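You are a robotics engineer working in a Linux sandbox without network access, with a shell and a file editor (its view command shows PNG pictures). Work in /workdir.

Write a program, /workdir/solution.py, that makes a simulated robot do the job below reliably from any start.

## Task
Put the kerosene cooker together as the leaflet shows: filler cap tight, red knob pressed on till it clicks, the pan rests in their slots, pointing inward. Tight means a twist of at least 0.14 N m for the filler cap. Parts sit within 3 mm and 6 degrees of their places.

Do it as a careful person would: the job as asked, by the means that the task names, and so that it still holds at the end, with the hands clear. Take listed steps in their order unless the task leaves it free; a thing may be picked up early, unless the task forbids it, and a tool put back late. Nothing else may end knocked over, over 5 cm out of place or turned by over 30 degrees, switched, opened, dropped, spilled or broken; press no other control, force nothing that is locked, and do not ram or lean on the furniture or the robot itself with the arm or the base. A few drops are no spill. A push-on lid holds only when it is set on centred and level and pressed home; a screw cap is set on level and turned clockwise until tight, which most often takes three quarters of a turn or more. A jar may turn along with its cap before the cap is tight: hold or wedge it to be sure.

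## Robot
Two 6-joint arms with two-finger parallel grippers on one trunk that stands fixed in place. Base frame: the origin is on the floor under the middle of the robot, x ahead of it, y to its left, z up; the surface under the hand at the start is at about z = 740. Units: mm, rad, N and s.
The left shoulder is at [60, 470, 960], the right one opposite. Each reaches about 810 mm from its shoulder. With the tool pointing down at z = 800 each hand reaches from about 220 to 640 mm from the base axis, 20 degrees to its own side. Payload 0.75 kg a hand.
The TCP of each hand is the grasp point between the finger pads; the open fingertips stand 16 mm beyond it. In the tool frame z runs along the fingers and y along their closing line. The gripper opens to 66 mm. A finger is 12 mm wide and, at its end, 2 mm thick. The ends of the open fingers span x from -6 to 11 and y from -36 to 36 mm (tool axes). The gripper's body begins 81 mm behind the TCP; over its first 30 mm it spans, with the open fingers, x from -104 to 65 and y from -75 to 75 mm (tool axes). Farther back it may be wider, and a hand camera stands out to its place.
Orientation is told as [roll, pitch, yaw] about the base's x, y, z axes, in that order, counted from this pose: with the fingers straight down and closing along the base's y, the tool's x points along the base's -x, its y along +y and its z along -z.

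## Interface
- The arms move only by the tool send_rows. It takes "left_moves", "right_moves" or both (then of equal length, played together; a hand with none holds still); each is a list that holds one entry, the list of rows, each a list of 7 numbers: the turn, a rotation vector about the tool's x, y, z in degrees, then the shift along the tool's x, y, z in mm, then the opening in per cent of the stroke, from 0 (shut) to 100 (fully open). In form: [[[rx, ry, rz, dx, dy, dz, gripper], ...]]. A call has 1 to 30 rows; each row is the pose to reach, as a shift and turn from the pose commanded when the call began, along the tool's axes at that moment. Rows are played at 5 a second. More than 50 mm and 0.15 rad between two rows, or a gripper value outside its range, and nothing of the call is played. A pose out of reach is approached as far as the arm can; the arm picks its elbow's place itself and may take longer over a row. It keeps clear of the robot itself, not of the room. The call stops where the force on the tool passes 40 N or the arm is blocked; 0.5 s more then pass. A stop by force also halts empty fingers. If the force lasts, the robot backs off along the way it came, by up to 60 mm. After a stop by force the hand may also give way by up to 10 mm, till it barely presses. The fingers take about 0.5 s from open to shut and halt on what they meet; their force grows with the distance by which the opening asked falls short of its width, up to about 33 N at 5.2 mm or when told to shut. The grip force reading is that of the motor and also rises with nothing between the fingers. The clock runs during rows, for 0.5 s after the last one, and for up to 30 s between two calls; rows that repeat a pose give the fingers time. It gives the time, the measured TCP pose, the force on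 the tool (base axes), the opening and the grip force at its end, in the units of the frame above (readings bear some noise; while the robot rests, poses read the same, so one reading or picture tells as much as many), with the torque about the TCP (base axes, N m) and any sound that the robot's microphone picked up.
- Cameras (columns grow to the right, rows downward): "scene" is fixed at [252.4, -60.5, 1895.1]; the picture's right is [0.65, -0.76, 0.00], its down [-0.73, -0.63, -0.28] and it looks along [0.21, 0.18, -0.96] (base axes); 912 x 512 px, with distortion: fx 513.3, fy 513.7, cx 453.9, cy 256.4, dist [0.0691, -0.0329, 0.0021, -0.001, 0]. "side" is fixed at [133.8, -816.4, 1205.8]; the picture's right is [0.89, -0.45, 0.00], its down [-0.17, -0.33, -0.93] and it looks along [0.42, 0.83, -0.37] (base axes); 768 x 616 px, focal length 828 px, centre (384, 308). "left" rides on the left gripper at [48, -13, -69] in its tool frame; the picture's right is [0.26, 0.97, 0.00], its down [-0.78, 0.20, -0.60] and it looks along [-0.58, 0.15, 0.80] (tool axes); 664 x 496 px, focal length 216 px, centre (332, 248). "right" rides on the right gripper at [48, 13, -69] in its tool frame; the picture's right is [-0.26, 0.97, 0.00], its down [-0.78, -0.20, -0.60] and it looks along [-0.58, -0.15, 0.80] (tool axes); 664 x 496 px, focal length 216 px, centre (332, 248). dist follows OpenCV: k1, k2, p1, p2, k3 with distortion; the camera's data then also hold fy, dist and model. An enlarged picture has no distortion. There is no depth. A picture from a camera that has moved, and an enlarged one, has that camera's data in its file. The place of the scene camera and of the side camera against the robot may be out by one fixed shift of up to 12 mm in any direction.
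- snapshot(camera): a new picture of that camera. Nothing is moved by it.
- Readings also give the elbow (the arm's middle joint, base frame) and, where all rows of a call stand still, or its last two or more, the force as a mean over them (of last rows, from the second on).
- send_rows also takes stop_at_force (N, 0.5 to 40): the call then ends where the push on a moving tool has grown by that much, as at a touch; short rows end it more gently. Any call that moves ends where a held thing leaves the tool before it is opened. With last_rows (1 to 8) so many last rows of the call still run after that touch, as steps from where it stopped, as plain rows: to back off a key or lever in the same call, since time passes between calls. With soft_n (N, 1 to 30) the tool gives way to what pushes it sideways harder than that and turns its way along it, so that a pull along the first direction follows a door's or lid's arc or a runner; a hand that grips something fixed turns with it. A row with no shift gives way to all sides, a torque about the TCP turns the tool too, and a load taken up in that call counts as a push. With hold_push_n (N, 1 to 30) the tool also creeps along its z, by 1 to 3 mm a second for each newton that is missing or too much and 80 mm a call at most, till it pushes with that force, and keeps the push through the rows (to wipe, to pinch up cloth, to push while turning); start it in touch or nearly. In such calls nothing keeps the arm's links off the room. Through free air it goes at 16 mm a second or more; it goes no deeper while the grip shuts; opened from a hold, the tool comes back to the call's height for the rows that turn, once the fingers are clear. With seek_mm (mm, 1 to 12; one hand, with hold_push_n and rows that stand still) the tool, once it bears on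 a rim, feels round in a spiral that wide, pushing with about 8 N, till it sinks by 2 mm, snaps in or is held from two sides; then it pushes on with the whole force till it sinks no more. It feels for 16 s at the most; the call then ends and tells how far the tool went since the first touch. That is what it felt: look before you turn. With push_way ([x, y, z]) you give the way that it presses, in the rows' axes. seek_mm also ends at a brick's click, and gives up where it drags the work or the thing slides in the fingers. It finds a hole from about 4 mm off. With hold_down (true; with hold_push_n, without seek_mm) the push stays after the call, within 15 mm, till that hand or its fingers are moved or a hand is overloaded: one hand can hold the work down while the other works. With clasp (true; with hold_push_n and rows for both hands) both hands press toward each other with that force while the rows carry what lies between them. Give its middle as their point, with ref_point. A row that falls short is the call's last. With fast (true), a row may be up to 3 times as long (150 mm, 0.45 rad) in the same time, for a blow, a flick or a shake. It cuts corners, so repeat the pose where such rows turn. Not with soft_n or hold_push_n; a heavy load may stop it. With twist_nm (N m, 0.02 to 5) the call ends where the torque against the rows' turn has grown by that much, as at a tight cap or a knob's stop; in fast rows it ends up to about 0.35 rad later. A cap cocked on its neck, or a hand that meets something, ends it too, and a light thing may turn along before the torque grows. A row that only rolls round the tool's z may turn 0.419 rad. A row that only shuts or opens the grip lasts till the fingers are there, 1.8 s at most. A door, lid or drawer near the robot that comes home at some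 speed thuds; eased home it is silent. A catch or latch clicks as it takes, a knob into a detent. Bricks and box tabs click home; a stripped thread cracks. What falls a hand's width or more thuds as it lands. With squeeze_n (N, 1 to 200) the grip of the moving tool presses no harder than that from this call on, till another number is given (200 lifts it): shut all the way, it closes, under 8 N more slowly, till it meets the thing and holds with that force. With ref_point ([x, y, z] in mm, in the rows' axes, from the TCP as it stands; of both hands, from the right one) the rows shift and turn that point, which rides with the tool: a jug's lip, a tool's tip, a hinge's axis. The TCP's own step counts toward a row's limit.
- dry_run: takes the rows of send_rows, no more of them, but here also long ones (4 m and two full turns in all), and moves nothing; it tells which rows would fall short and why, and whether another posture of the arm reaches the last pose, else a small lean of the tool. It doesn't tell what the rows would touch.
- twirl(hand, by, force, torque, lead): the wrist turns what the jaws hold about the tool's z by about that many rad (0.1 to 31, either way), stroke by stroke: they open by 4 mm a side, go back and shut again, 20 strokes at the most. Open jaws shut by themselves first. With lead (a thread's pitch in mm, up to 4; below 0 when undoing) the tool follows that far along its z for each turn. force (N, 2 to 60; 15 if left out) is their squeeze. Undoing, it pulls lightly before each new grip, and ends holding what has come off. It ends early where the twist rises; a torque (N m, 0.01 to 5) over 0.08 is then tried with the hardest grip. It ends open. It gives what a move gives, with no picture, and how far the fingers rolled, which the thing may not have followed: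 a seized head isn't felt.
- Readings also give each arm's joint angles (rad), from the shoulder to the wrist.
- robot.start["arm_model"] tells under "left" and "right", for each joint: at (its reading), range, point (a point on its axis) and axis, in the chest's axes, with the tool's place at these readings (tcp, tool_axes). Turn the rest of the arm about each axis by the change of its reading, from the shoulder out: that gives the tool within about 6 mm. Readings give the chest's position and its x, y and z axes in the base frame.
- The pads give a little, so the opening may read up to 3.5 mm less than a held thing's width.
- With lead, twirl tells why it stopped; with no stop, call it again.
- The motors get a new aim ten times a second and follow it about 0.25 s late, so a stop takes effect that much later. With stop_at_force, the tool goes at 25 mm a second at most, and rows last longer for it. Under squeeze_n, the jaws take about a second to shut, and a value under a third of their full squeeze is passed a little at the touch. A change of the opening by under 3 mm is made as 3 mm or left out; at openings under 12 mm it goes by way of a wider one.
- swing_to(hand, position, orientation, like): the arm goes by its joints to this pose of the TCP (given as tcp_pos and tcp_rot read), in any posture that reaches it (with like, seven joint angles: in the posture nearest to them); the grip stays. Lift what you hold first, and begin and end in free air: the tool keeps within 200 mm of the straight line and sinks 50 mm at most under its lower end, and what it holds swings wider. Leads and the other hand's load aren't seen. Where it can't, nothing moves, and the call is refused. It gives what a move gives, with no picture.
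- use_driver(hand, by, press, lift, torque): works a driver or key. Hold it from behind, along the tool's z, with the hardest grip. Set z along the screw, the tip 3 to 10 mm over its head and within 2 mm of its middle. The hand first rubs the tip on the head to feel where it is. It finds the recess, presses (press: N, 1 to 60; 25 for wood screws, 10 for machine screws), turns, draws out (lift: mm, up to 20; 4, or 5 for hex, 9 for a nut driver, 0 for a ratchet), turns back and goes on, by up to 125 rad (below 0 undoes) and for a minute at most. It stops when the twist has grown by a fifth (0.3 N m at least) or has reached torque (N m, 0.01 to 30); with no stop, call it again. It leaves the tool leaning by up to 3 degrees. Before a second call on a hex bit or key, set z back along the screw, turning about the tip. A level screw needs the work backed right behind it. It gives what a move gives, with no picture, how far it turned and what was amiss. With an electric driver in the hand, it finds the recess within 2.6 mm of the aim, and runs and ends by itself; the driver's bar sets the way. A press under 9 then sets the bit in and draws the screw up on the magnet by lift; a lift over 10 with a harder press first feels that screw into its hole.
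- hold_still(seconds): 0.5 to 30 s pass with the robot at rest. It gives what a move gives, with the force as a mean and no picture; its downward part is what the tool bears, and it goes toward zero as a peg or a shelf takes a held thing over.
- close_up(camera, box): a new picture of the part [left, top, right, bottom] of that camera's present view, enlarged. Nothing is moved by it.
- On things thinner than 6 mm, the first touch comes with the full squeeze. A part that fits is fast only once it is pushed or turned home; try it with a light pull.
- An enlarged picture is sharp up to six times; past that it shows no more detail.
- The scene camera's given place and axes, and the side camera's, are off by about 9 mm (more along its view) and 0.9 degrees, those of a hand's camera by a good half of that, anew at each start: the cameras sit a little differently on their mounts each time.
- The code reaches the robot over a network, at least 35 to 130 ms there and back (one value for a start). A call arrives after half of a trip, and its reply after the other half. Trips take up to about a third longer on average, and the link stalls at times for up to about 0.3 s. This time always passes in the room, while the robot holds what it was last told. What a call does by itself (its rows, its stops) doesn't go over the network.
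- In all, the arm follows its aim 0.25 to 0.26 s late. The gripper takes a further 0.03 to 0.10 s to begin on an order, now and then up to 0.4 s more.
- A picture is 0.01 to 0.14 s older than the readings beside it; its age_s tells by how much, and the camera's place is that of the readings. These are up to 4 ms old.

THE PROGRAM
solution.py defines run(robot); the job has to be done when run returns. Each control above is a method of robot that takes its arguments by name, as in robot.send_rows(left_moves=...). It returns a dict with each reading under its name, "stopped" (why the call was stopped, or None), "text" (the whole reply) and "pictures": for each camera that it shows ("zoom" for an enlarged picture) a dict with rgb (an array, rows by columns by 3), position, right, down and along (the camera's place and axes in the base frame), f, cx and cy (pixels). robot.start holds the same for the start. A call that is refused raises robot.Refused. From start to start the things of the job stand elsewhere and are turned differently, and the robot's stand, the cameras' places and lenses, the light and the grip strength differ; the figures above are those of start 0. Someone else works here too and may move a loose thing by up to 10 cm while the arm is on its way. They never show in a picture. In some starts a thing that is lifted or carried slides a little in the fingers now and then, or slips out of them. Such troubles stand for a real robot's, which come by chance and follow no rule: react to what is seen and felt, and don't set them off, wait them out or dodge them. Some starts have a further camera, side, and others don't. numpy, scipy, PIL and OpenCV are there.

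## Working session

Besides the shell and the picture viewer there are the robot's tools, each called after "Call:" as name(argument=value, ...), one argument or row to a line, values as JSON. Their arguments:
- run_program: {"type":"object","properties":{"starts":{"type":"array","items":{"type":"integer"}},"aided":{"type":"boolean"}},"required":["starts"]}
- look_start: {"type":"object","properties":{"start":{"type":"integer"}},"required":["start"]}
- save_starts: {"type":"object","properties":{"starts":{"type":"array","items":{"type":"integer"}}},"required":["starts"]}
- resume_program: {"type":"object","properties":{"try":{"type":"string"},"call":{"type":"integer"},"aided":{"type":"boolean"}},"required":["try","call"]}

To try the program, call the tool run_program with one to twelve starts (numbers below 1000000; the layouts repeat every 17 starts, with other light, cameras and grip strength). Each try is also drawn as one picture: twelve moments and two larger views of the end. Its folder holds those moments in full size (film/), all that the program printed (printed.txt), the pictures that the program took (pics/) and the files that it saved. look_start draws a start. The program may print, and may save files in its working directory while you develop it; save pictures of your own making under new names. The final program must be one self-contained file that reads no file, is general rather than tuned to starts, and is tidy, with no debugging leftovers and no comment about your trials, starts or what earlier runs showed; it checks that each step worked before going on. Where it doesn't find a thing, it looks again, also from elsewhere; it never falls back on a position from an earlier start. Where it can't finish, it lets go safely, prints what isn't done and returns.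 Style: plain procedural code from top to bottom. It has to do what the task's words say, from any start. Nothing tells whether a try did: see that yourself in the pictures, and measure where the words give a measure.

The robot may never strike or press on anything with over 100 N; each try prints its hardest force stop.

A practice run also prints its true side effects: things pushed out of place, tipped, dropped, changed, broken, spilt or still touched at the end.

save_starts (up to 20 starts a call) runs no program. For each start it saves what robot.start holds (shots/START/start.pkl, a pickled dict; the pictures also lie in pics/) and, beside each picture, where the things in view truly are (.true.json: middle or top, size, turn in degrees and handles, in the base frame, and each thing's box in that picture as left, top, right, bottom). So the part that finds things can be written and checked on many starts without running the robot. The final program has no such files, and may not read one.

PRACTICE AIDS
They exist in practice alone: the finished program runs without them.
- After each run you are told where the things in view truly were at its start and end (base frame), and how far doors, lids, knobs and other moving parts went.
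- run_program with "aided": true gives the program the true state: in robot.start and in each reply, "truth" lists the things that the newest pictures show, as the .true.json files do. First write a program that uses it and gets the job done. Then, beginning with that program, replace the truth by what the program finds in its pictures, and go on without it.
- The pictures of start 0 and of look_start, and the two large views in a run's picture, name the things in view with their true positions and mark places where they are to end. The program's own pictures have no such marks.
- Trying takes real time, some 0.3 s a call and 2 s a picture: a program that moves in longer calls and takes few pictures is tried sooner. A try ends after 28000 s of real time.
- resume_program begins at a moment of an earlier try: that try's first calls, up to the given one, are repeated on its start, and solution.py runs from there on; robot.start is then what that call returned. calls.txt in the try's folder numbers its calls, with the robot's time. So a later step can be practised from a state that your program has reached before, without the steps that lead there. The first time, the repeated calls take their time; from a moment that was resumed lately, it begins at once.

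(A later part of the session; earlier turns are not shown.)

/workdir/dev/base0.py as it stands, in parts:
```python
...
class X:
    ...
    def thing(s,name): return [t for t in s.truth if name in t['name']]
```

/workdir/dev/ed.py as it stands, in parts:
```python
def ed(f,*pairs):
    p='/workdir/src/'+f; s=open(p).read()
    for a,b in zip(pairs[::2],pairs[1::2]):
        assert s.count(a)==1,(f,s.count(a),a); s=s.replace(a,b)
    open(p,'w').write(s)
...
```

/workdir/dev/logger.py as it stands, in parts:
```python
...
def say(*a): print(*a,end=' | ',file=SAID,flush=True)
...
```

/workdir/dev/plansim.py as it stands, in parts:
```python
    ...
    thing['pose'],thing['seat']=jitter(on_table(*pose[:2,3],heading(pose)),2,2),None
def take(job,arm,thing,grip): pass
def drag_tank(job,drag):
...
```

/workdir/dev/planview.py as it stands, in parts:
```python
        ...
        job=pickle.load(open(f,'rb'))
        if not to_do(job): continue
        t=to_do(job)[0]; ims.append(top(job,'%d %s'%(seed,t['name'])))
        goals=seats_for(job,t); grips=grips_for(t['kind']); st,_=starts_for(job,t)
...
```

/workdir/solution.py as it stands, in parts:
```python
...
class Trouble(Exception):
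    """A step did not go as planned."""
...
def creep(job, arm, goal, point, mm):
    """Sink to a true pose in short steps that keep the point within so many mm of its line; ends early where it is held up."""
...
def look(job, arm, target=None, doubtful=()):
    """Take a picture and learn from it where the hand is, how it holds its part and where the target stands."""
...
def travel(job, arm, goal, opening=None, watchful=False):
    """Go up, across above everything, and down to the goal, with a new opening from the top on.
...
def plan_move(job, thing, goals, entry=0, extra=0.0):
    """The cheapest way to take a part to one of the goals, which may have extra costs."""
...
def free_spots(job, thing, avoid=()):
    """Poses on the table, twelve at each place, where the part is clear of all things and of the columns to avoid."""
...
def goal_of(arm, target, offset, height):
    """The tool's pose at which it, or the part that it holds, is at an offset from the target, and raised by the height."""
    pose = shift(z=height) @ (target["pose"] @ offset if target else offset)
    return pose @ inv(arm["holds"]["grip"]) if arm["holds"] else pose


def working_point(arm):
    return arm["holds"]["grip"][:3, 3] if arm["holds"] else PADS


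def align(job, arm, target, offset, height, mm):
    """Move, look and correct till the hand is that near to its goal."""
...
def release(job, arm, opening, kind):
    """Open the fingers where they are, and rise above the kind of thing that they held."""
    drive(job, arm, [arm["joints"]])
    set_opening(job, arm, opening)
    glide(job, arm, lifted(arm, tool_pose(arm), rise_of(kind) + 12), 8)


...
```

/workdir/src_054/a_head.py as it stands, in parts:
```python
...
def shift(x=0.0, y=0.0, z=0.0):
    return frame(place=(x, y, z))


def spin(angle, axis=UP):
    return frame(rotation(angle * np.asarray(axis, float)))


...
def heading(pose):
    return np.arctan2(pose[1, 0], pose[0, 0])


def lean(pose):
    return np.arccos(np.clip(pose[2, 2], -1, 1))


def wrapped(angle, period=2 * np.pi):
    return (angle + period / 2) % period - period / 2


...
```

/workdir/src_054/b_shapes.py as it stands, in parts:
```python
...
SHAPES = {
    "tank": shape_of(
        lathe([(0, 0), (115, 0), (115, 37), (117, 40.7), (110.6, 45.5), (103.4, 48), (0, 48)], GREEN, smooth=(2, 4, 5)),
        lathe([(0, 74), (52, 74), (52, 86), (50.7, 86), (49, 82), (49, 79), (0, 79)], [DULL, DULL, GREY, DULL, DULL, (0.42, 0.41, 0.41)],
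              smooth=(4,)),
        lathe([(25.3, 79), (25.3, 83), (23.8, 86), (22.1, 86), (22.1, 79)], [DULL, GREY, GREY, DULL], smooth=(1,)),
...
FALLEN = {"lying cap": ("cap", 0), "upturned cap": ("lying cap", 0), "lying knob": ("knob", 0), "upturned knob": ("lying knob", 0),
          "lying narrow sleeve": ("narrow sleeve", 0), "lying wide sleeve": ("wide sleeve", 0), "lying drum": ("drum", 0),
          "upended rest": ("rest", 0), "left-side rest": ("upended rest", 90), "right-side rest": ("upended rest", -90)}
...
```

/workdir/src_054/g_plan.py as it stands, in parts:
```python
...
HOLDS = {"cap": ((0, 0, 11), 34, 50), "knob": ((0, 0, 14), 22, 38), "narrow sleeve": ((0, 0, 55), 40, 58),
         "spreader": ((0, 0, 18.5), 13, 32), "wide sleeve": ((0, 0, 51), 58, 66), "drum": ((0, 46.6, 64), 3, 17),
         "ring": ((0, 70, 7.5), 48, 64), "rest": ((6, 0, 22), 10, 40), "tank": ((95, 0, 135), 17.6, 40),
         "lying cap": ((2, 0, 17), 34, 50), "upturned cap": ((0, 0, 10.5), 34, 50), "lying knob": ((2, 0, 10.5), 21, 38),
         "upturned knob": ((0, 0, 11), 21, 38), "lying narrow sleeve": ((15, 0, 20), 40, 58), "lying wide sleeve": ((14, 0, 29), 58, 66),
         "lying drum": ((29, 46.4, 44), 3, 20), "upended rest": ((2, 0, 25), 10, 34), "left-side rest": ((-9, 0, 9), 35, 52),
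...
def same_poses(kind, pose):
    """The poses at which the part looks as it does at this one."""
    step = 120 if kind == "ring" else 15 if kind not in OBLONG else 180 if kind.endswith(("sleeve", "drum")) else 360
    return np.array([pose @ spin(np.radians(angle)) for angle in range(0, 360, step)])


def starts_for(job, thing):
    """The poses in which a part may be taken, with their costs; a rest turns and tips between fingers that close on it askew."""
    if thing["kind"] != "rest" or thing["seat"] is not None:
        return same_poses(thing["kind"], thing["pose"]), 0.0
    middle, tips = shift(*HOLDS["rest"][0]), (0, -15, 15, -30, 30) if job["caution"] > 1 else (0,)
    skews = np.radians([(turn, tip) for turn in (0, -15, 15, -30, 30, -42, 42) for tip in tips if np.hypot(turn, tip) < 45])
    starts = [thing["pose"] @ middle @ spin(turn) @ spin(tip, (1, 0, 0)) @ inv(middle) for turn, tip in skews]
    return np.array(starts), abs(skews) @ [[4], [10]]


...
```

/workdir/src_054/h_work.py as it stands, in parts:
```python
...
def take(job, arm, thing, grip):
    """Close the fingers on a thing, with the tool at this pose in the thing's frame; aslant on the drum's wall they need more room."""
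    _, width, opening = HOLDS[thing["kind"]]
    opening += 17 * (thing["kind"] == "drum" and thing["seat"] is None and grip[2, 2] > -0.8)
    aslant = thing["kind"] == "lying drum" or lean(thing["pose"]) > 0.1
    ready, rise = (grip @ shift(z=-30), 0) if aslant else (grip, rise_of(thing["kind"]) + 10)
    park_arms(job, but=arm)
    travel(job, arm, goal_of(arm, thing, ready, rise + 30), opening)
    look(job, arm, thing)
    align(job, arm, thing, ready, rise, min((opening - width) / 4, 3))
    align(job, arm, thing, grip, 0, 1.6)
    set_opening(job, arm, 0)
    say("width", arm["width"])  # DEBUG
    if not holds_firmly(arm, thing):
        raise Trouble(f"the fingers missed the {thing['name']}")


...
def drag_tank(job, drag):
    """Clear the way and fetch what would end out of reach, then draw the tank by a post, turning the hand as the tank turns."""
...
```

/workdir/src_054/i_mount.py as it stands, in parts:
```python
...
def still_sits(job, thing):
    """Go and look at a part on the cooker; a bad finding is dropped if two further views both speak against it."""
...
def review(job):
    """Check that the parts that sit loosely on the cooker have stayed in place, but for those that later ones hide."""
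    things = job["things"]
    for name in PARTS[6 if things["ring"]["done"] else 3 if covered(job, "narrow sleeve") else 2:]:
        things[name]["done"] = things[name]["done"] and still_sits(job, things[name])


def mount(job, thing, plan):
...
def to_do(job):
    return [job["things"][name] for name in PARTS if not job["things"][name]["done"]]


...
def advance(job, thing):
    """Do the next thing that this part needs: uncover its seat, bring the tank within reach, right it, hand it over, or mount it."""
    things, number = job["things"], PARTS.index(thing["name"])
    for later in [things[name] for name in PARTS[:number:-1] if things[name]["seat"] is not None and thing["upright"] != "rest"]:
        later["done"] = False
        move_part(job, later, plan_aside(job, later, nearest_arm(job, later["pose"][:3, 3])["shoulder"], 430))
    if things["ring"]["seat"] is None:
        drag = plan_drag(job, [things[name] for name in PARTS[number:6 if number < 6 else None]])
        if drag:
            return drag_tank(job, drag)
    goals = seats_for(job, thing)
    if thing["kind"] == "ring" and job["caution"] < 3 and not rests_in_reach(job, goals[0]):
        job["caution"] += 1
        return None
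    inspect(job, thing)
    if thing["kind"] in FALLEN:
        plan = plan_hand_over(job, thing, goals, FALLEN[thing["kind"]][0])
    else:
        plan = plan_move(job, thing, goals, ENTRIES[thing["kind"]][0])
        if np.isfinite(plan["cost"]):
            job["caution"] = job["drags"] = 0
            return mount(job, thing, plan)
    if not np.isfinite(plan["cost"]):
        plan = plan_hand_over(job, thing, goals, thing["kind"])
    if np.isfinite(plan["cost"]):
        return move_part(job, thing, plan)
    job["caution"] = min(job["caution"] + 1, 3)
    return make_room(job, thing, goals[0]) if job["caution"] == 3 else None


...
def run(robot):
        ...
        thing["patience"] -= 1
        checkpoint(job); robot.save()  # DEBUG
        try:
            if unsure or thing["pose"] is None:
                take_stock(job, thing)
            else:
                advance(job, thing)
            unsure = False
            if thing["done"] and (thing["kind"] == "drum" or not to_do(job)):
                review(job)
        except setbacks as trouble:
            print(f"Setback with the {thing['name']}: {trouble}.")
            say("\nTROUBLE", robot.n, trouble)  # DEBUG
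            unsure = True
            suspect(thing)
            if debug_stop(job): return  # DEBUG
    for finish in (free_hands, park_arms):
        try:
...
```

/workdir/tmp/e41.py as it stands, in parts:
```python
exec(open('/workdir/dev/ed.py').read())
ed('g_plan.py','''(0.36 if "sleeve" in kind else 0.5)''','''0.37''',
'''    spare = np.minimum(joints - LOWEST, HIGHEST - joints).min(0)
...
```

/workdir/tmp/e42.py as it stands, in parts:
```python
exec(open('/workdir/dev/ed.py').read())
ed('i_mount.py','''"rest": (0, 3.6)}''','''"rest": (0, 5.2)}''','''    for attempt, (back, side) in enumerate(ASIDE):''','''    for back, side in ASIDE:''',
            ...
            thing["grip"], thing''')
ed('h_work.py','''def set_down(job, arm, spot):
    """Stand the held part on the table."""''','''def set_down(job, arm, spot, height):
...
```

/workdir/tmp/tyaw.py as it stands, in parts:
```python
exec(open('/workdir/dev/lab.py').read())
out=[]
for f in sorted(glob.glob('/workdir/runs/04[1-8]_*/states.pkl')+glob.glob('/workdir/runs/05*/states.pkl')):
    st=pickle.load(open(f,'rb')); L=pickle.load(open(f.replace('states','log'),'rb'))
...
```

```bash
cd /workdir && cat > tmp/tyaw2.py <<'E'
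exec(open('/workdir/dev/lab.py').read())
out=[]
for f in sorted(glob.glob('/workdir/runs/04[1-8]_*/states.pkl')+glob.glob('/workdir/runs/05*/states.pkl')):
    st=pickle.load(open(f,'rb')); L=pickle.load(open(f.replace('states','log'),'rb'))
    tr=lambda w:[x for e in L for x in e['reply'].get('truth') or [] if w in x['name']][-1]['yaw']
    ks=[k for k in sorted(st) if st[k]['things']['ring']['done']]
    if not ks: continue
    y=[round(np.degrees(wrapped(heading(st[k]['things']['ring']['seat']),2*np.pi/3)),1) for k in ks]
    out.append((f.split('/')[-2],round((tr('ring')-tr('tank')+60)%120-60),y))
print(np.std([o[1]-o[2][0] for o in out]),np.std([o[1]-o[2][-1] for o in out]))
for o in out:
    if abs(o[1])>1 or abs(np.array(o[2])).max()>1.5: print(o[0],o[1],[float(v) for v in o[2]])
E
python3 tmp/tyaw2.py; tail -12 runs/046_start132/said.txt | cut -c1-220; cat dev/b.sh; grep -n "DEBUG" src/i_mount.py | cut -c1-160
```

```text
0.9009285556561598 0.8179600393864347
041_start101 -1 [-2.0, -1.9, -2.0]
043_start124 2 [1.3, 1.6, 1.5]
046_start132 5 [-0.1, -0.1, 0.0]
046_start133 1 [1.6, 1.5, 1.3]
048_start163 2 [0.8, 0.9, 1.4]
look 959 | grip 0.82 0.81 [ 0.2 -0.  -0.1  0.  -0.  -0.1] | tank 7 0.53 1528 [-0.   0.   0.   0.1  0.3  0.4] | ring 3 0.67 2983 [ 0.1  0.1 -0.1 -0.3  0.  -0.9] | 
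above 0.4 [] | 
look 963 | tank 7 0.48 1456 [ 0.   0.   0.   0.2 -0.   0.4] | ring 3 0.65 3747 [-0.1  0.   0.2  0.6 -0.2 -0.5] | measure 0.90 352 [-0.5 -0.2  0.2 -0.6 -0.3 -0.1] | 
SEATED rest 3 1 [-0.5 -0.2  0.2 -0.6 -0.3 -0.1] | 
look 966 | tank 7 0.43 1248 [-0.   0.1  0.8 -1.   1.   0.9] | measure 0.71 3092 [-0.2  0.4  0.8  0.8  0.6  0.5] | 
SEATED ring 1.5 [-0.2  0.4  0.8  0.8  0.6  0.5] | 
look 969 | tank 7 0.45 1083 [-0.1  0.1  0.  -0.2  0.2 -0. ] | ring 3 0.73 2361 [ 0.   0.  -0.3 -0.1 -1.2 -0.1] | measure 0.83 248 [ 0.5 -0.  -0.2  0.1 -0.3 -0.1] | 
SEATED rest 1 1.5 [ 0.5 -0.  -0.2  0.1 -0.3 -0.1] | 
look 972 | tank 7 0.46 1247 [-0.1 -0.1  0.1 -1.2  0.2 -0.3] | ring 3 0.77 3848 [-0.   0.1 -0.1  1.3  0.1 -0.2] | measure 0.90 194 [ 0.7 -0.1 -0.3  0.3 -0.   0.2] | 
SEATED rest 2 1.5 [ 0.7 -0.1 -0.3  0.3 -0.   0.2] | 
look 975 | tank 7 0.45 1337 [ 0.   0.  -0.  -0.1 -0.4  0.2] | ring 3 0.76 3509 [-0.   0.   0.3 -0.2  0.5 -0.7] | measure 0.89 190 [-0.5  0.4 -0.2 -0.  -0.2 -0.7] | 
SEATED rest 3 1.5 [-0.5  0.4 -0.2 -0.  -0.2 -0.7] | 
#!/bin/bash
# b.sh MAXTROUBLES [run call] : debug build of the whole program
cd /workdir; R=None; [ -n "$2" ] && R="('$2',$3)"
(cat src/[a-y]_*.py; echo; cat dev/logger.py; echo "MAXTROUBLES=$1; RESUME=$R") > solution.py; python3 -m py_compile solution.py
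22:        say("\nabove %.1f" % above, tr(job["robot"], thing["kind"].split()[0]) * int(above > 3.6))  # DEBUG
35:        say("stroke", stroke, stops, arm["width"])  # DEBUG
62:        say("press", arm["push"], miss_of(arm, pose, tip)[0])  # DEBUG
76:    say("\nSEATED", thing["name"], leeway, off * (57, 57, 57, 1, 1, 1))  # DEBUG
123:    say("\n==== mount", thing["name"], arm["hand"], "%.1f" % plan["cost"], "tilt %.0f" % np.degrees(np.arccos(min(1, -plan["grip"][2, 2]))))  # DEBUG
234:    robot = Logged(robot)  # DEBUG
238:    if RESUME: job = resumed(robot, *RESUME)  # DEBUG
242:        checkpoint(job); robot.save()  # DEBUG
253:            say("\nTROUBLE", robot.n, trouble)  # DEBUG
256:            if debug_stop(job): return  # DEBUG
262:    robot.save()  # DEBUG
```

```bash
cd /workdir && cat > tmp/e55.py <<'E'
exec(open('/workdir/dev/ed.py').read())
ed('g_plan.py','''    """The poses in which a part may be taken, with their costs; a rest turns and tips between fingers that close on it askew."""
    if thing["kind"] != "rest" or thing["seat"] is not None:
        return same_poses(thing["kind"], thing["pose"]), 0.0
''','''    """The poses in which a part may be taken, with their costs.

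    A lying round part looks the same when rolled, as far as the lower finger stays off the table;
    a rest turns and tips between fingers that close on it askew.
    """
    kind, poses = thing["kind"], same_poses(thing["kind"], thing["pose"])
    if kind.startswith("lying"):
        middle = shift(*SHAPES[kind]["middle"])
        rolls = np.linspace(-1, 1, 7) * np.arcsin(min((middle[2, 3] - 7) / (HOLDS[kind][2] / 2 + 1), 0.5 if kind == "lying drum" else 1))
        starts = [pose @ middle @ spin(roll, (1, 0, 0)) @ inv(middle) for pose in poses for roll in rolls]
        return np.array(starts), np.tile(8 * abs(rolls), len(poses))[:, None]
    if kind != "rest" or thing["seat"] is not None:
        return poses, 0.0
''')
ed('h_work.py','''    aslant = thing["kind"] == "lying drum" or lean(thing["pose"]) > 0.1
''','''    aslant = thing["kind"] == "lying drum" or lean(thing["pose"]) > 0.1 or (thing["kind"] in FALLEN and abs(grip[2, 1]) > 0.1)
''')
ed('i_mount.py','''        if drag:
            return drag_tank(job, drag)
''','''        if drag:
            return drag_tank(job, drag)
        if thing["kind"] == "ring" and not review(job):
            return None
''','''    """Check that the parts that sit loosely on the cooker have stayed in place, but for those that later ones hide."""
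    things = job["things"]
''','''    """Tell whether the parts that sit loosely on the cooker have all stayed in place, but for those that later ones hide."""
    things, count = job["things"], len(to_do(job))
''','''        things[name]["done"] = things[name]["done"] and still_sits(job, things[name])
''','''        things[name]["done"] = things[name]["done"] and still_sits(job, things[name])
    return len(to_do(job)) == count
''','''            if thing["done"] and (thing["kind"] == "drum" or not to_do(job)):
''','''            if not to_do(job):
''')
E
python3 tmp/e55.py && sed -i 's/^def take(job,arm,thing,grip): pass/def take(job,arm,thing,grip): pass\ndef review(job): return True/' dev/plansim.py && python3 dev/dropsim.py "[84,110,112,9,37,51,87]"; cat dev/planview.py
```

```text
84 ok lying drum (524,-450) 142 D464 | 3s DROP mv-drum DRUMr
110 FAIL lying drum (654,-175) -72 D664 | 22s DROP ! ! !
112 FAIL lying narrow sleeve (745,-194) 34 D739 | 12s DROP ! ! !
9 FAIL lying wide sleeve (778,-222) -26 D760 | 13s DROP ! ! !
37 ok lying knob (308,-215) 160 D355 | 7s DROP mv-knob mv-knob KNOBr
51 ok lying wide sleeve (691,-183) -59 D693 | 7s DROP mv-wide mv-wide WIDEr
87 FAIL lying drum (615,-208) 11 D613 | 21s DROP far drag ! ! !
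import sys
src=open('/workdir/dev/plansim.py').read().split("if __name__")[0]; exec(src)
def top(job,label,k=.45):
    im=np.full((int(720*k),int(1340*k),3),255,np.uint8); P=lambda x,y:(int((670-y)*k),int((860-x)*k))
    for a in job['arms'].values():
        for r in (550,690): cv2.circle(im,P(*a['shoulder'][:2]),int(r*k),(255,200,200) if r>600 else (150,220,150),1)
    g=table_grid()[::2,::2].reshape(-1,3); m=abs(inside_top(job,g))<4
    for p in g[m]: cv2.circle(im,P(*p[:2]),1,(150,150,150),-1)
    for t in standing(job):
        for x,y,r,z in columns_of([t]): cv2.circle(im,P(x,y),max(int(r*k),1),{'cap':(0,160,220),'knob':(0,0,255),'spreader':(200,0,200),'tank':(0,120,0),'narrow sleeve':(255,0,0)}.get(t['kind'],(0,0,0)),1,cv2.LINE_AA)
    cv2.putText(im,label,(4,16),0,.6,(0,0,255),2); cv2.rectangle(im,(0,0),im.shape[1::-1],(0,0,0)); return im
if __name__=='__main__':
    ims=[]
    for seed in eval(sys.argv[1]):
        f='/workdir/tmp/fail%d.pkl'%seed
        if len(sys.argv)>2 or not os.path.exists(f): pickle.dump(sim(seed),open(f,'wb'))
        job=pickle.load(open(f,'rb'))
        if not to_do(job): continue
        t=to_do(job)[0]; ims.append(top(job,'%d %s'%(seed,t['name'])))
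        goals=seats_for(job,t); grips=grips_for(t['kind']); st,_=starts_for(job,t)
        print(seed,t['name'],t['pose'][:2,3],job['caution'],job['drags'])
        for a in job['arms'].values():
            print('  ',a['hand'],'take',np.isfinite(grip_costs(job,a,t,st,grips)).sum(0),'put',np.isfinite(grip_costs(job,a,t,goals,grips,ENTRIES[t['kind']][0])).sum(0))
    ims+=[0*ims[0]]*(len(ims)%2)
    cv2.imwrite('tmp/m.png',np.vstack([np.hstack(ims[i:i+2]) for i in range(0,len(ims),2)]))
```

```bash
cd /workdir && grep -h "^INSPECT" runs/0[345]*/said.txt | awk '{ $1=""; print }' | sed -E 's/ [0-9]\.[0-9]+ .*//' | sed -E 's/rest [123]/rest/' | sort | uniq -c | sort -rn; grep -l "INSPECT drum lying" runs/0*/said.txt; cat dev/x37.py; cat dev/logger.py
```

```text
    446  rest rest
     31  drum drum
     29  ring ring
     23  cap cap
     14  rest upended rest
     13  narrow sleeve narrow sleeve
     10  rest left-side rest
      8  knob knob
      7  wide sleeve wide sleeve
      7  spreader spreader
      7  rest right-side rest
      3  narrow sleeve lying narrow sleeve
      3  cap upturned cap
      2  wide sleeve lying wide sleeve
      2  knob lying knob
      2  cap lying cap
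      1  knob upturned knob
# drop experiment: only the parts that are needed, one of them let go on its way across
NEEDS={'cap':['cap'],'knob':['knob'],'narrow sleeve':['narrow sleeve'],'spreader':['narrow sleeve','spreader'],'wide sleeve':['wide sleeve'],'drum':['drum'],'ring':['drum','ring'],'rest 1':['drum','ring','rest 1']}
X={}
def to_do(job):
    if not X:
        t=job['robot'].truth; key=int(abs(t[0]['centre'][0])*7+abs(t[0]['centre'][1]))+int(job['robot'].start['pictures']['scene']['rgb'][::7,::7].sum()%1000); rng=np.random.default_rng(key)
        X['part']=VICTIMS[key%len(VICTIMS)]; X['at']=rng.uniform(*WHERE); X['left']=1; say('\nVICTIM',X)
    return [job['things'][n] for n in NEEDS[X['part']] if not job['things'][n]['done']]
_drive=drive; _travel=travel
def travel(job,arm,goal,opening=None,watchful=False):
    X['armed']=watchful and X.get('left') and arm['holds']['name']==X['part']; X['legs']=0; X['goal']=goal
    _travel(job,arm,goal,opening,watchful); X['armed']=False
def drive(job,arm,course,**o):
    if X.get('armed') and norm(course[-1]-reading_for(arm,lifted(arm,X['goal'],0)))<.02:
        X['armed']=X['left']=0; P=np.array([chain(arm,j)[6][:3,3] for j in course]); d=norm(P[:,:2]-P[-1,:2],axis=1); k=int(np.argmax(d<=X['at']))
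        _drive(job,arm,course[:max(k,1)]); say('\nDROPPED',X['part'],'to go %.0f z %.0f'%(d[max(k-1,0)],P[max(k-1,0),2]-740))
        arm['opening']=66; _drive(job,arm,course[max(k,1)-1:k+1]); job['robot'].hold_still(seconds=2); set_opening(job,arm,0)
        t=job['robot'].snapshot(camera='scene')['truth']; tk=[x for x in t if 'tank' in x['name']][0]; c=truthC(tk)
        say([(x['centre'],'r%.0f'%norm(np.array(x['centre'][:2])-c),x['tilt']) for x in t if X['part'].split()[0] in x['name']])
        raise Trouble('test drop')
    _drive(job,arm,course,**o)
def truthC(t): a=np.radians(t['yaw']); return np.array(t['centre'][:2])-14.5*np.array([np.cos(a),np.sin(a)])
RESUME=None; MAXTROUBLES=5
import pickle, time
np.set_printoptions(suppress=True,precision=1,linewidth=250)
SAID=open('said.txt','w'); LOOKS={}
def say(*a): print(*a,end=' | ',file=SAID,flush=True)
def remember(job,arm,picture):
    v=view_of(arm); LOOKS[job['robot'].n]=dict(hand=arm['hand'],view=v,mount=arm['mount'],width=arm['width'],tool=tool_pose(arm),read=arm['read'],held=(arm['holds']['kind'],arm['holds']['grip']) if arm['holds'] else None,things=[(t['kind'],t['pose']) for t in standing(job)])
class Logged:
    def __init__(s,robot): s.robot=robot; s.start=robot.start if 'left' in robot.start['pictures'] and 'right' in robot.start['pictures'] else pickle.load(open('/workdir/shots/15/start.pkl','rb')); s.Refused=robot.Refused; s.log=[]; s.r=robot.start; s.truth=robot.start.get('truth'); s.tag=None; s.n=0; ROBOT.append(s)
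    def __getattr__(s,name):
        def call(**k):
            r=getattr(s.robot,name)(**k); s.n+=1
            if 't' in r: s.r=r
            if r.get('truth'): s.truth=r['truth']
            for key in r:
                if 'sound' in key or 'heard' in key or 'micro' in key: say('SOUND',s.n,key,r[key])
            if r.get('stopped'): say('STOP',s.n,r['stopped'])
            s.log.append(dict(n=s.n,name=name,tag=s.tag,args=k,reply={a:b for a,b in r.items() if a!='pictures'},pics={c:{a:b for a,b in p.items() if a!='rgb'} for c,p in r['pictures'].items()}))
            return r
        return call
    def save(s): pickle.dump(s.log,open('log.pkl','wb')); pickle.dump(LOOKS,open('looks.pkl','wb'))
def new_job(robot):
    return {'robot':robot,'scene':None,'heard':'','arms':{h:new_arm(robot.start,h) for h in HANDS},'things':{n:new_thing(n) for n in ('tank',)+PARTS}}
import copy,traceback
STATES={}
def checkpoint(job):
    STATES[job['robot'].n+job.get('base',0)]=copy.deepcopy({k:(v if k!='arms' else {h:dict(a) for h,a in v.items()}) for k,v in job.items() if k!='robot'}); pickle.dump(STATES,open('states.pkl','wb')); say('\nCHECKPOINT',job['robot'].n+job.get('base',0))
def resumed(robot,run,n):
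    import glob
    job=pickle.load(open(glob.glob('/workdir/runs/'+run+'*/states.pkl')[0],'rb'))[n]; job['robot']=robot; job['base']=n; job.setdefault('heard',''); job.setdefault('drags',0); [take_reading(a,robot.robot.start) for a in job['arms'].values() if a['hand']+'_tcp_pos' in robot.robot.start]; return job
def tr(robot,word): return [(t['centre'],t['yaw'],t['tilt'],t['foot_top_z']) for t in robot.truth or [] if word in t['name']]
def rep(r): say({k:v for k,v in r.items() if k not in('pictures','text','truth') and not k.startswith(('left','chest')) and 'joint' not in k and 'elbow' not in k})

TROUBLES=[0]
def debug_stop(job):
    TROUBLES[0]+=1; job['robot'].save(); return TROUBLES[0]>=MAXTROUBLES
VERB=False
_run=run
def run(robot):
    try: _run(robot)
    except Exception:
        say('\nTROUBLE CRASH',traceback.format_exc()[-300:].replace('\n',' ')); print(traceback.format_exc()); ROBOT[0].save()
ROBOT=[]
```

```bash
cd /workdir && cat > dev/x55.py <<'E'
# experiment: lay a round part on its side, then allow only rolled grips
X={}
def to_do(job):
    if not X:
        key=int(job['robot'].start['pictures']['scene']['rgb'][::7,::7].sum()); X['rng']=np.random.default_rng(key)
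        X['part']=VICTIMS[key%len(VICTIMS)]; X['left']=1; say('\nVICTIM',X['part'])
    return [job['things'][X['part']]] if not job['things'][X['part']]['done'] else []
_advance=advance; _starts=starts_for
def starts_for(job,thing):
    s,c=_starts(job,thing)
    if thing['kind'].startswith('lying') and X.get('force'):
        keep=c[:,0]>.9*c.max()*(1 if job['caution']<1 else .6 if job['caution']<2 else 0); return s[keep],c[keep]*.1
    return s,c
_pick=pick_up
def pick_up(job,thing,plan):
    if thing['kind'].startswith('lying'): say('\nROLL %.0f'%np.degrees(lean(plan['start'])),'D %.0f'%norm(thing['pose'][:2,3]-plan['arm']['shoulder'][:2]))
    _pick(job,thing,plan)
    if thing['kind'].startswith('lying'): X['force']=False
def advance(job,thing):
    if not X['left']: return _advance(job,thing)
    X['left']=0; kind='lying '+thing['kind']; spots=free_spots(job,dict(thing,kind=kind))
    d=np.min([norm(spots[:,:2,3]-a['shoulder'][:2],axis=1) for a in job['arms'].values()],0)
    plan=plan_move(job,thing,spots@SHAPES[kind]['tip'],extra=-d/60+3*X['rng'].random(len(d))); arm=plan['arm']
    say('\nLAY',plan['cost'],plan['goal'][:3,3]); pick_up(job,thing,plan); spot=plan['goal']
    travel(job,arm,goal_of(arm,None,spot,42)); look(job,arm); align(job,arm,None,spot,12,4); creep(job,arm,goal_of(arm,None,spot,-2),working_point(arm),4)
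    thing['pose']=thing['grip']=arm['holds']=None; release(job,arm,HOLDS[kind][2],kind); X['force']=True
    raise Trouble('test laid down')
RESUME=None; MAXTROUBLES=6
VICTIMS=['wide sleeve','narrow sleeve','wide sleeve','narrow sleeve','knob','cap','wide sleeve']
E
(cat src/[a-y]_*.py; echo; cat dev/logger.py dev/x55.py) > solution.py; python3 -m py_compile solution.py
```

```text
(no output)
```

Call:
run_program(
  starts=[183,184,185,186,187,188,189,190],
  aided=true,
)

```text
start 183: the program ran to its end; ended at 219 s after 130 calls; force stops 0; side effects: none; picture: runs/055_start183/film.png
truly, at the start (base frame, mm): kerosene cooker tank middle [420.0, 163.0, 829.0], turned 79.0 degrees; narrow flame sleeve middle [368.0, -84.0, 777.0], turned -107.0 degrees; flame spreader middle [657.0, -241.0, 752.0], turned 122.0 degrees; wide flame sleeve middle [451.0, -77.0, 775.0], turned 102.0 degrees; heat drum middle [590.0, -115.0, 780.0], turned -35.0 degrees; cooker top ring middle [560.0, 487.0, 749.0], turned 88.0 degrees; pan rest middle [634.0, 147.0, 757.0], turned 88.0 degrees; pan rest middle [606.0, 343.0, 757.0], turned -127.0 degrees; pan rest middle [312.0, 421.0, 757.0], turned -166.0 degrees; filler cap middle [345.0, -198.0, 749.0], turned 136.0 degrees; wick lever knob middle [417.0, -162.0, 751.0], turned -47.0 degrees
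truly, at the end (base frame, mm): kerosene cooker tank middle [420.0, 163.0, 829.0], turned 79.0 degrees; narrow flame sleeve middle [368.0, -84.0, 777.0], turned -107.0 degrees; flame spreader middle [657.0, -241.0, 752.0], turned 122.0 degrees; wide flame sleeve middle [417.0, 148.0, 854.0], turned -12.0 degrees; heat drum middle [590.0, -115.0, 780.0], turned -35.0 degrees; cooker top ring middle [560.0, 487.0, 749.0], turned 88.0 degrees; pan rest middle [634.0, 147.0, 757.0], turned 88.0 degrees; pan rest middle [606.0, 343.0, 757.0], turned -127.0 degrees; pan rest middle [312.0, 421.0, 757.0], turned -166.0 degrees; filler cap middle [345.0, -198.0, 749.0], turned 136.0 degrees; wick lever knob middle [417.0, -162.0, 751.0], turned -47.0 degrees
Setback with the wide sleeve: the wide sleeve is not seen in the fingers.
Setback with the wide sleeve: the right arm stopped: stopped in row 1 (right hand): the held thing left the tool; the commanded pose is now the measured one.

start 184: the program ran to its end; ended at 248 s after 169 calls; force stops 0; side effects: none; picture: runs/055_start184/film.png
truly, at the start (base frame, mm): kerosene cooker tank middle [422.0, -26.0, 829.0], turned -180.0 degrees; narrow flame sleeve middle [273.0, -341.0, 777.0], turned 112.0 degrees; flame spreader middle [471.0, -209.0, 752.0], turned -64.0 degrees; wide flame sleeve middle [387.0, -489.0, 775.0], turned -79.0 degrees; heat drum middle [524.0, -352.0, 780.0], turned 70.0 degrees; cooker top ring middle [490.0, 227.0, 749.0], turned 92.0 degrees; pan rest middle [306.0, 378.0, 757.0], turned 77.0 degrees; pan rest middle [255.0, 205.0, 757.0], turned 8.0 degrees; pan rest middle [337.0, 241.0, 757.0], turned -128.0 degrees; filler cap middle [373.0, -349.0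, 749.0], turned -168.0 degrees; wick lever knob middle [672.0, -135.0, 751.0], turned -112.0 degrees; cooker leaflet middle [767.0, 274.0, 873.0], turned -92.0 degrees
truly, at the end (base frame, mm): kerosene cooker tank middle [422.0, -26.0, 829.0], turned -180.0 degrees; narrow flame sleeve middle [273.0, -341.0, 777.0], turned 112.0 degrees; flame spreader middle [471.0, -209.0, 752.0], turned -64.0 degrees; wide flame sleeve middle [438.0, -26.0, 854.0], turned -112.0 degrees; heat drum middle [524.0, -352.0, 780.0], turned 70.0 degrees; cooker top ring middle [490.0, 227.0, 749.0], turned 92.0 degrees; pan rest middle [306.0, 378.0, 757.0], turned 77.0 degrees; pan rest middle [255.0, 205.0, 757.0], turned 8.0 degrees; pan rest middle [337.0, 241.0, 757.0], turned -128.0 degrees; filler cap middle [373.0, -349.0, 749.0], turned -168.0 degrees; wick lever knob middle [672.0, -135.0, 751.0], turned -112.0 degrees
Setback with the wide sleeve: test laid down.

start 185: the program ran to its end; ended at 283 s after 206 calls; force stops 0; side effects: none; picture: runs/055_start185/film.png
truly, at the start (base frame, mm): kerosene cooker tank middle [423.0, -32.0, 829.0], turned -88.0 degrees; narrow flame sleeve middle [410.0, -480.0, 777.0], turned -166.0 degrees; flame spreader middle [281.0, -307.0, 752.0], turned -54.0 degrees; wide flame sleeve middle [599.0, -83.0, 775.0], turned -5.0 degrees; heat drum middle [497.0, -309.0, 780.0], turned -62.0 degrees; cooker top ring middle [541.0, 239.0, 749.0], turned -105.0 degrees; pan rest middle [379.0, 190.0, 757.0], turned -148.0 degrees; pan rest middle [261.0, 96.0, 757.0], turned 114.0 degrees; pan rest middle [311.0, 346.0, 757.0], turned 15.0 degrees; filler cap middle [366.0, -289.0, 749.0],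 turned -179.0 degrees; wick lever knob middle [577.0, -159.0, 751.0], turned -5.0 degrees
truly, at the end (base frame, mm): kerosene cooker tank middle [423.0, -32.0, 829.0], turned -88.0 degrees; narrow flame sleeve middle [410.0, -480.0, 777.0], turned -166.0 degrees; flame spreader middle [281.0, -307.0, 752.0], turned -54.0 degrees; wide flame sleeve middle [423.0, -17.0, 854.0], turned -44.0 degrees; heat drum middle [497.0, -309.0, 780.0], turned -62.0 degrees; cooker top ring middle [541.0, 239.0, 749.0], turned -105.0 degrees; pan rest middle [379.0, 190.0, 757.0], turned -148.0 degrees; pan rest middle [261.0, 96.0, 757.0], turned 114.0 degrees; pan rest middle [311.0, 346.0, 757.0], turned 15.0 degrees; filler cap middle [366.0, -289.0, 749.0], turned -179.0 degrees; wick lever knob middle [577.0, -159.0, 751.0], turned -5.0 degrees
Setback with the wide sleeve: test laid down.
Setback with the wide sleeve: the right arm stopped: stopped in row 30 (right hand): the held thing left the tool; the commanded pose is now the measured one.

start 186: the program ran to its end; ended at 385 s after 303 calls; force stops 0; side effects: none; picture: runs/055_start186/film.png
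truly, at the start (base frame, mm): kerosene cooker tank middle [579.0, -34.0, 829.0], turned 7.0 degrees; narrow flame sleeve middle [622.0, -263.0, 777.0], turned -111.0 degrees; flame spreader middle [504.0, -255.0, 752.0], turned -142.0 degrees; wide flame sleeve middle [403.0, -254.0, 775.0], turned -74.0 degrees; heat drum middle [585.0, -467.0, 780.0], turned 106.0 degrees; cooker top ring middle [541.0, 220.0, 749.0], turned -89.0 degrees; pan rest middle [372.0, 81.0, 757.0], turned 40.0 degrees; pan rest middle [539.0, 386.0, 757.0], turned 178.0 degrees; pan rest middle [394.0, 175.0, 757.0], turned 9.0 degrees; filler cap middle [383.0, -76.0, 749.0], turned 54.0 degrees; wick lever knob middle [379.0, -403.0, 751.0], turned -107.0 degrees
truly, at the end (base frame, mm): kerosene cooker tank middle [503.0, -98.0, 829.0], turned -9.0 degrees; narrow flame sleeve middle [417.0, -529.0, 760.0], turned -148.0 degrees; flame spreader middle [504.0, -255.0, 752.0], turned -142.0 degrees; wide flame sleeve middle [403.0, -254.0, 775.0], turned -74.0 degrees; heat drum middle [585.0, -467.0, 780.0], turned 106.0 degrees; cooker top ring middle [541.0, 220.0, 749.0], turned -89.0 degrees; pan rest middle [372.0, 81.0, 757.0], turned 40.0 degrees; pan rest middle [539.0, 386.0, 757.0], turned 178.0 degrees; pan rest middle [394.0, 175.0, 757.0], turned 9.0 degrees; filler cap middle [501.0, -380.0, 749.0], turned -6.0 degrees; wick lever knob middle [379.0, -403.0, 751.0], turned -107.0 degrees
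Setback with the narrow sleeve: test laid down.
Setback with the narrow sleeve: the right hand meets something on its way down.
Setback with the narrow sleeve: the right hand meets something on its way down.
Setback with the narrow sleeve: the right hand meets something on its way down.
Setback with the narrow sleeve: the right hand meets something on its way down.
Setback with the narrow sleeve: the right hand meets something on its way down.

start 187: the program ran to its end; ended at 278 s after 208 calls; force stops 0; side effects: none; picture: runs/055_start187/film.png
truly, at the start (base frame, mm): kerosene cooker tank middle [543.0, 134.0, 829.0], turned -13.0 degrees; narrow flame sleeve middle [411.0, -340.0, 777.0], turned -26.0 degrees; flame spreader middle [727.0, -225.0, 752.0], turned -47.0 degrees; wide flame sleeve middle [490.0, -57.0, 775.0], turned -86.0 degrees; heat drum middle [643.0, -96.0, 780.0], turned -105.0 degrees; cooker top ring middle [567.0, 431.0, 749.0], turned 104.0 degrees; pan rest middle [377.0, 454.0, 757.0], turned 131.0 degrees; pan rest middle [330.0, 83.0, 757.0], turned -164.0 degrees; pan rest middle [308.0, 182.0, 757.0], turned -25.0 degrees; filler cap middle [596.0, -240.0, 749.0], turned -21.0 degrees; wick lever knob middle [386.0, -156.0, 751.0], turned -19.0 degrees
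truly, at the end (base frame, mm): kerosene cooker tank middle [543.0, 134.0, 829.0], turned -13.0 degrees; narrow flame sleeve middle [411.0, -340.0, 777.0], turned -26.0 degrees; flame spreader middle [727.0, -225.0, 752.0], turned -47.0 degrees; wide flame sleeve middle [529.0, 137.0, 854.0], turned 52.0 degrees; heat drum middle [643.0, -96.0, 780.0], turned -105.0 degrees; cooker top ring middle [567.0, 431.0, 749.0], turned 104.0 degrees; pan rest middle [377.0, 454.0, 757.0], turned 131.0 degrees; pan rest middle [330.0, 83.0, 757.0], turned -164.0 degrees; pan rest middle [308.0, 182.0, 757.0], turned -25.0 degrees; filler cap middle [596.0, -240.0, 749.0], turned -21.0 degrees; wick lever knob middle [386.0, -156.0, 751.0], turned -19.0 degrees
Setback with the wide sleeve: test laid down.

start 188: the program ran to its end; ended at 257 s after 195 calls; force stops 0; side effects: none; picture: runs/055_start188/film.png
truly, at the start (base frame, mm): kerosene cooker tank middle [419.0, -10.0, 829.0], turned 180.0 degrees; narrow flame sleeve middle [428.0, -298.0, 777.0], turned 51.0 degrees; flame spreader middle [534.0, -333.0, 752.0], turned -63.0 degrees; wide flame sleeve middle [645.0, -157.0, 775.0], turned 174.0 degrees; heat drum middle [689.0, -344.0, 780.0], turned 98.0 degrees; cooker top ring middle [537.0, 225.0, 749.0], turned -89.0 degrees; pan rest middle [349.0, 207.0, 757.0], turned -50.0 degrees; pan rest middle [433.0, 407.0, 757.0], turned -140.0 degrees; pan rest middle [399.0, 295.0, 757.0], turned 121.0 degrees; filler cap middle [489.0, -214.0, 749.0], turned 28.0 degrees; wick lever knob middle [350.0, -221.0, 751.0], turned -79.0 degrees
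truly, at the end (base frame, mm): kerosene cooker tank middle [419.0, -10.0, 829.0], turned 180.0 degrees; narrow flame sleeve middle [433.0, -10.0, 857.0], turned -151.0 degrees; flame spreader middle [534.0, -333.0, 752.0], turned -63.0 degrees; wide flame sleeve middle [645.0, -157.0, 775.0], turned 174.0 degrees; heat drum middle [689.0, -344.0, 780.0], turned 98.0 degrees; cooker top ring middle [537.0, 225.0, 749.0], turned -89.0 degrees; pan rest middle [349.0, 207.0, 757.0], turned -50.0 degrees; pan rest middle [433.0, 407.0, 757.0], turned -140.0 degrees; pan rest middle [399.0, 295.0, 757.0], turned 121.0 degrees; filler cap middle [489.0, -214.0, 749.0], turned 28.0 degrees; wick lever knob middle [350.0, -221.0, 751.0], turned -79.0 degrees
Setback with the narrow sleeve: test laid down.

start 189: the program ran to its end; ended at 425 s after 290 calls; force stops 0; side effects: none; picture: runs/055_start189/film.png
truly, at the start (base frame, mm): kerosene cooker tank middle [589.0, -80.0, 829.0], turned -99.0 degrees; narrow flame sleeve middle [358.0, -175.0, 777.0], turned -80.0 degrees; flame spreader middle [534.0, -314.0, 752.0], turned -152.0 degrees; wide flame sleeve middle [589.0, -397.0, 775.0], turned -160.0 degrees; heat drum middle [658.0, -515.0, 780.0], turned -156.0 degrees; cooker top ring middle [588.0, 298.0, 749.0], turned 88.0 degrees; pan rest middle [456.0, 108.0, 757.0], turned 138.0 degrees; pan rest middle [376.0, 206.0, 757.0], turned 101.0 degrees; pan rest middle [435.0, 282.0, 757.0], turned 99.0 degrees; filler cap middle [360.0, -277.0, 749.0], turned 148.0 degrees; wick lever knob middle [645.0, -298.0, 751.0], turned 44.0 degrees
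truly, at the end (base frame, mm): kerosene cooker tank middle [518.0, -140.0, 829.0], turned -102.0 degrees; narrow flame sleeve middle [358.0, -175.0, 777.0], turned -80.0 degrees; flame spreader middle [534.0, -314.0, 752.0], turned -152.0 degrees; wide flame sleeve middle [589.0, -397.0, 775.0], turned -160.0 degrees; heat drum middle [658.0, -515.0, 780.0], turned -156.0 degrees; cooker top ring middle [588.0, 298.0, 749.0], turned 88.0 degrees; pan rest middle [456.0, 108.0, 757.0], turned 138.0 degrees; pan rest middle [376.0, 206.0, 757.0], turned 101.0 degrees; pan rest middle [435.0, 282.0, 757.0], turned 99.0 degrees; filler cap middle [435.0, -108.0, 821.0], turned -86.0 degrees; wick lever knob middle [645.0, -298.0, 751.0], turned 44.0 degrees
Setback with the cap: the cap is not seen in the fingers.

start 190: the program ran to its end; ended at 434 s after 373 calls; force stops 0; side effects: none; picture: runs/055_start190/film.png
truly, at the start (base frame, mm): kerosene cooker tank middle [485.0, -58.0, 829.0], turned -79.0 degrees; narrow flame sleeve middle [354.0, -252.0, 777.0], turned -172.0 degrees; flame spreader middle [371.0, -374.0, 752.0], turned 170.0 degrees; wide flame sleeve middle [475.0, -436.0, 775.0], turned 162.0 degrees; heat drum middle [495.0, -310.0, 780.0], turned 77.0 degrees; cooker top ring middle [595.0, 270.0, 749.0], turned -91.0 degrees; pan rest middle [298.0, 170.0, 757.0], turned -120.0 degrees; pan rest middle [397.0, 246.0, 757.0], turned -91.0 degrees; pan rest middle [469.0, 213.0, 757.0], turned -91.0 degrees; filler cap middle [666.0, -364.0, 749.0], turned -85.0 degrees; wick lever knob middle [657.0, -172.0, 751.0], turned 86.0 degrees
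truly, at the end (base frame, mm): kerosene cooker tank middle [397.0, 14.0, 829.0], turned -47.0 degrees; narrow flame sleeve middle [386.0, 25.0, 857.0], turned 104.0 degrees; flame spreader middle [371.0, -374.0, 752.0], turned 170.0 degrees; wide flame sleeve middle [475.0, -436.0, 775.0], turned 162.0 degrees; heat drum middle [495.0, -310.0, 780.0], turned 77.0 degrees; cooker top ring middle [595.0, 270.0, 749.0], turned -91.0 degrees; pan rest middle [298.0, 170.0, 757.0], turned -120.0 degrees; pan rest middle [397.0, 246.0, 757.0], turned -91.0 degrees; pan rest middle [469.0, 213.0, 757.0], turned -91.0 degrees; filler cap middle [666.0, -364.0, 749.0], turned -85.0 degrees; wick lever knob middle [657.0, -172.0, 751.0], turned 86.0 degrees
Setback with the narrow sleeve: test laid down.
Setback with the narrow sleeve: the narrow sleeve is not where it seemed to be.
```

```bash
cd /workdir && for s in 183 184 185 186 187 188 189 190; do echo "--- $s"; grep -E "^(VICTIM|LAY|ROLL|====|TROUBLE|INSPECT)" runs/055_start$s/said.txt | cut -c1-130; done
```

```text
--- 183
VICTIM wide sleeve | 
LAY -5.589412239048507 [ 657.2 -300.3  769. ] | 
TROUBLE 49 the wide sleeve is not seen in the fingers | 
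==== move wide sleeve wide sleeve right [480. -90.] 2.8 lean 0 tilt 48 | STOP 50 stopped in row 1 (right hand): the held thing lef
TROUBLE 50 the right arm stopped: stopped in row 1 (right hand): the held thing left the tool; the commanded pose is now the measu
INSPECT wide sleeve wide sleeve 0.51 [-0.   0.   0.  -0.2  1.3 -1.7] lean 0 [('wide sleeve', 0, 136), ('lying wide sleeve', 4, -13
==== mount wide sleeve left 5.2 tilt 32 | 
--- 184
VICTIM wide sleeve | 
LAY -5.429668847732158 [ 657.2 -396.3  769. ] | 
TROUBLE 69 test laid down | 
INSPECT wide sleeve lying wide sleeve 0.51 [ -0.   -0.  -30.1   0.9  -0.4   1.2] lean 0 [('lying wide sleeve', 8, 74), ('lying wid
==== move wide sleeve lying wide sleeve right [ 360. -493.] 9.1 lean 90 tilt 48 | 
ROLL 27 D 581 | 
INSPECT wide sleeve wide sleeve 0.44 [ 0.   0.  -0.  -0.4 -1.4 -1. ] lean 0 [('wide sleeve', 0, 51), ('lying wide sleeve', 4, -68)
==== mount wide sleeve right 2.4 tilt 24 | 
--- 185
VICTIM wide sleeve | 
LAY -5.373922582277631 [ 657.2 -444.3  769. ] | 
TROUBLE 67 test laid down | 
INSPECT wide sleeve lying wide sleeve 0.47 [ -0.    0.  -27.9  -2.5   0.3  -1.9] lean 0 [('lying wide sleeve', 2, 74), ('lying wid
==== move wide sleeve lying wide sleeve right [ 600. -474.] 4.2 lean 0 tilt 0 | 
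ROLL 40 D 579 | 
==== move wide sleeve lying wide sleeve right [ 265.5 -496.9] 6.4 lean 90 tilt 40 | 
ROLL 0 D 538 | 
TROUBLE 129 the right arm stopped: stopped in row 30 (right hand): the held thing left the tool; the commanded pose is now the mea
INSPECT wide sleeve wide sleeve 0.53 [ 0.   0.  -0.   0.1 -1.5  0.1] lean 0 [('wide sleeve', 0, 143), ('lying wide sleeve', 1, -77
==== mount wide sleeve right 2.6 tilt 24 | 
--- 186
VICTIM narrow sleeve | 
LAY -1.707187185841068 [ 381.6 -490.2  760. ] | 
TROUBLE 52 test laid down | 
==== move cap cap right [ 480. -378.] 0.7 lean 0 tilt 0 | 
==== drag right (-96-28j) [462.5 -75.1] | 
INSPECT narrow sleeve lying narrow sleeve 0.64 [ 0.   0.  59.6 -0.   0.   0.6] lean 0 [('lying narrow sleeve', 11, 184), ('lying n
==== move narrow sleeve lying narrow sleeve right [ 360. -310.] 6.3 lean 90 tilt 40 | 
ROLL 26 D 339 | 
TROUBLE 149 the right hand meets something on its way down | 
INSPECT narrow sleeve lying narrow sleeve 0.65 [ -0.    0.  -59.4  -2.6   2.8   0.7] lean 0 [('lying narrow sleeve', 3, 193), ('ly
==== move narrow sleeve lying narrow sleeve right [ 360. -310.] 6.3 lean 90 tilt 40 | 
ROLL 26 D 339 | 
TROUBLE 186 the right hand meets something on its way down | 
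INSPECT narrow sleeve lying narrow sleeve 0.64 [-0.   0.  30.6 -1.  -2.   0.4] lean 0 [('lying narrow sleeve', 12, 179), ('lying n
==== move narrow sleeve lying narrow sleeve right [ 360. -310.] 6.3 lean 90 tilt 40 | 
ROLL 26 D 339 | 
TROUBLE 228 the right hand meets something on its way down | 
INSPECT narrow sleeve lying narrow sleeve 0.63 [ -0.    0.  -28.9  -2.   -0.4   0.2] lean 0 [('lying narrow sleeve', 2, 178), ('ly
==== move narrow sleeve lying narrow sleeve right [ 360. -310.] 6.3 lean 90 tilt 40 | 
ROLL 26 D 339 | 
TROUBLE 266 the right hand meets something on its way down | 
INSPECT narrow sleeve lying narrow sleeve 0.63 [ 0.   0.  60.4  0.  -2.2  0.3] lean 0 [('lying narrow sleeve', 11, 185), ('lying n
==== move narrow sleeve lying narrow sleeve right [ 360. -310.] 6.3 lean 90 tilt 40 | 
ROLL 26 D 339 | 
TROUBLE 303 the right hand meets something on its way down | 
--- 187
VICTIM wide sleeve | 
LAY -5.4381239001133945 [ 697.2 -503.7  769. ] | 
TROUBLE 55 test laid down | 
INSPECT wide sleeve lying wide sleeve 0.62 [-0.   0.   0.2  0.1  2.1 -0.9] lean 0 [('lying wide sleeve', 7, 209), ('lying wide sle
==== move wide sleeve lying wide sleeve right [ 480. -474.] 4.1 lean 0 tilt 0 | 
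ROLL 40 D 622 | 
==== move wide sleeve lying wide sleeve right [ 385.1 -104.5] 6.5 lean 90 tilt 40 | 
ROLL 0 D 421 | 
INSPECT wide sleeve wide sleeve 0.69 [-0.   0.   0.   0.6  0.7 -1. ] lean 0 [('wide sleeve', 0, 360), ('lying wide sleeve', 12, -7
==== mount wide sleeve left 2.6 tilt 24 | 
--- 188
VICTIM narrow sleeve | 
LAY -5.376225984649968 [ 671.8 -503.6  760. ] | 
TROUBLE 72 test laid down | 
INSPECT narrow sleeve lying narrow sleeve 0.40 [-0.   0.  -0.3  2.9  2.4  0.4] lean 0 [('lying narrow sleeve', 1, 44), ('lying nar
==== move narrow sleeve lying narrow sleeve right [ 422.7 -512. ] 6.6 lean 90 tilt 40 | 
ROLL 26 D 576 | 
INSPECT narrow sleeve narrow sleeve 0.68 [ 0.  -0.  -0.  -1.6 -0.2 -0. ] lean 0 [('narrow sleeve', 0, 253), ('lying narrow sleeve'
==== mount narrow sleeve right 2.2 tilt 16 | 
--- 189
VICTIM cap | 
LAY -4.158153717502115 [409.  54. 757.] | 
TROUBLE 41 the cap is not seen in the fingers | 
==== move cap cap right [400.  54.] 2.7 lean 0 tilt 48 | 
==== drag right (-34-21j) [554.3 -79.3] | 
==== drag right (-47-52j) [ 515.  -126.9] | 
INSPECT cap cap 0.62 [ 0.  -0.   0.  -0.9  1.2 -0.1] lean 0 [('cap', 0, 93), ('lying cap', 5, -9), ('lying cap', 1, -21), ('upturn
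==== move cap cap left [360.   6.] 3.7 lean 0 tilt 8 | 
==== mount cap right 2.5 tilt 0 | 
--- 190
VICTIM narrow sleeve | 
LAY -4.377937174552613 [ 600.  -558.8  760. ] | 
TROUBLE 72 test laid down | 
==== drag left (-129+19j) [378.6  -5. ] | 
INSPECT narrow sleeve lying narrow sleeve 0.08 [ 0.   0.  -0.6  2.7 -1.9  0. ] lean 0 [('lying narrow sleeve', 11, -99), ('lying n
TROUBLE 164 the narrow sleeve is not where it seemed to be | 
INSPECT narrow sleeve lying narrow sleeve 0.44 [ -0.   -0.  -29.8  -0.6  -2.6   0.5] lean 0 [('lying narrow sleeve', 8, 39), ('lyi
==== move narrow sleeve lying narrow sleeve right [ 377.3 -244. ] 7.1 lean 90 tilt 40 | 
ROLL 26 D 541 | 
INSPECT narrow sleeve narrow sleeve 0.61 [ 0.  -0.   0.   1.5 -0.5 -2.5] lean 0 [('narrow sleeve', 0, 162), ('lying narrow sleeve'
==== mount narrow sleeve right 2.4 tilt 16 | 
```

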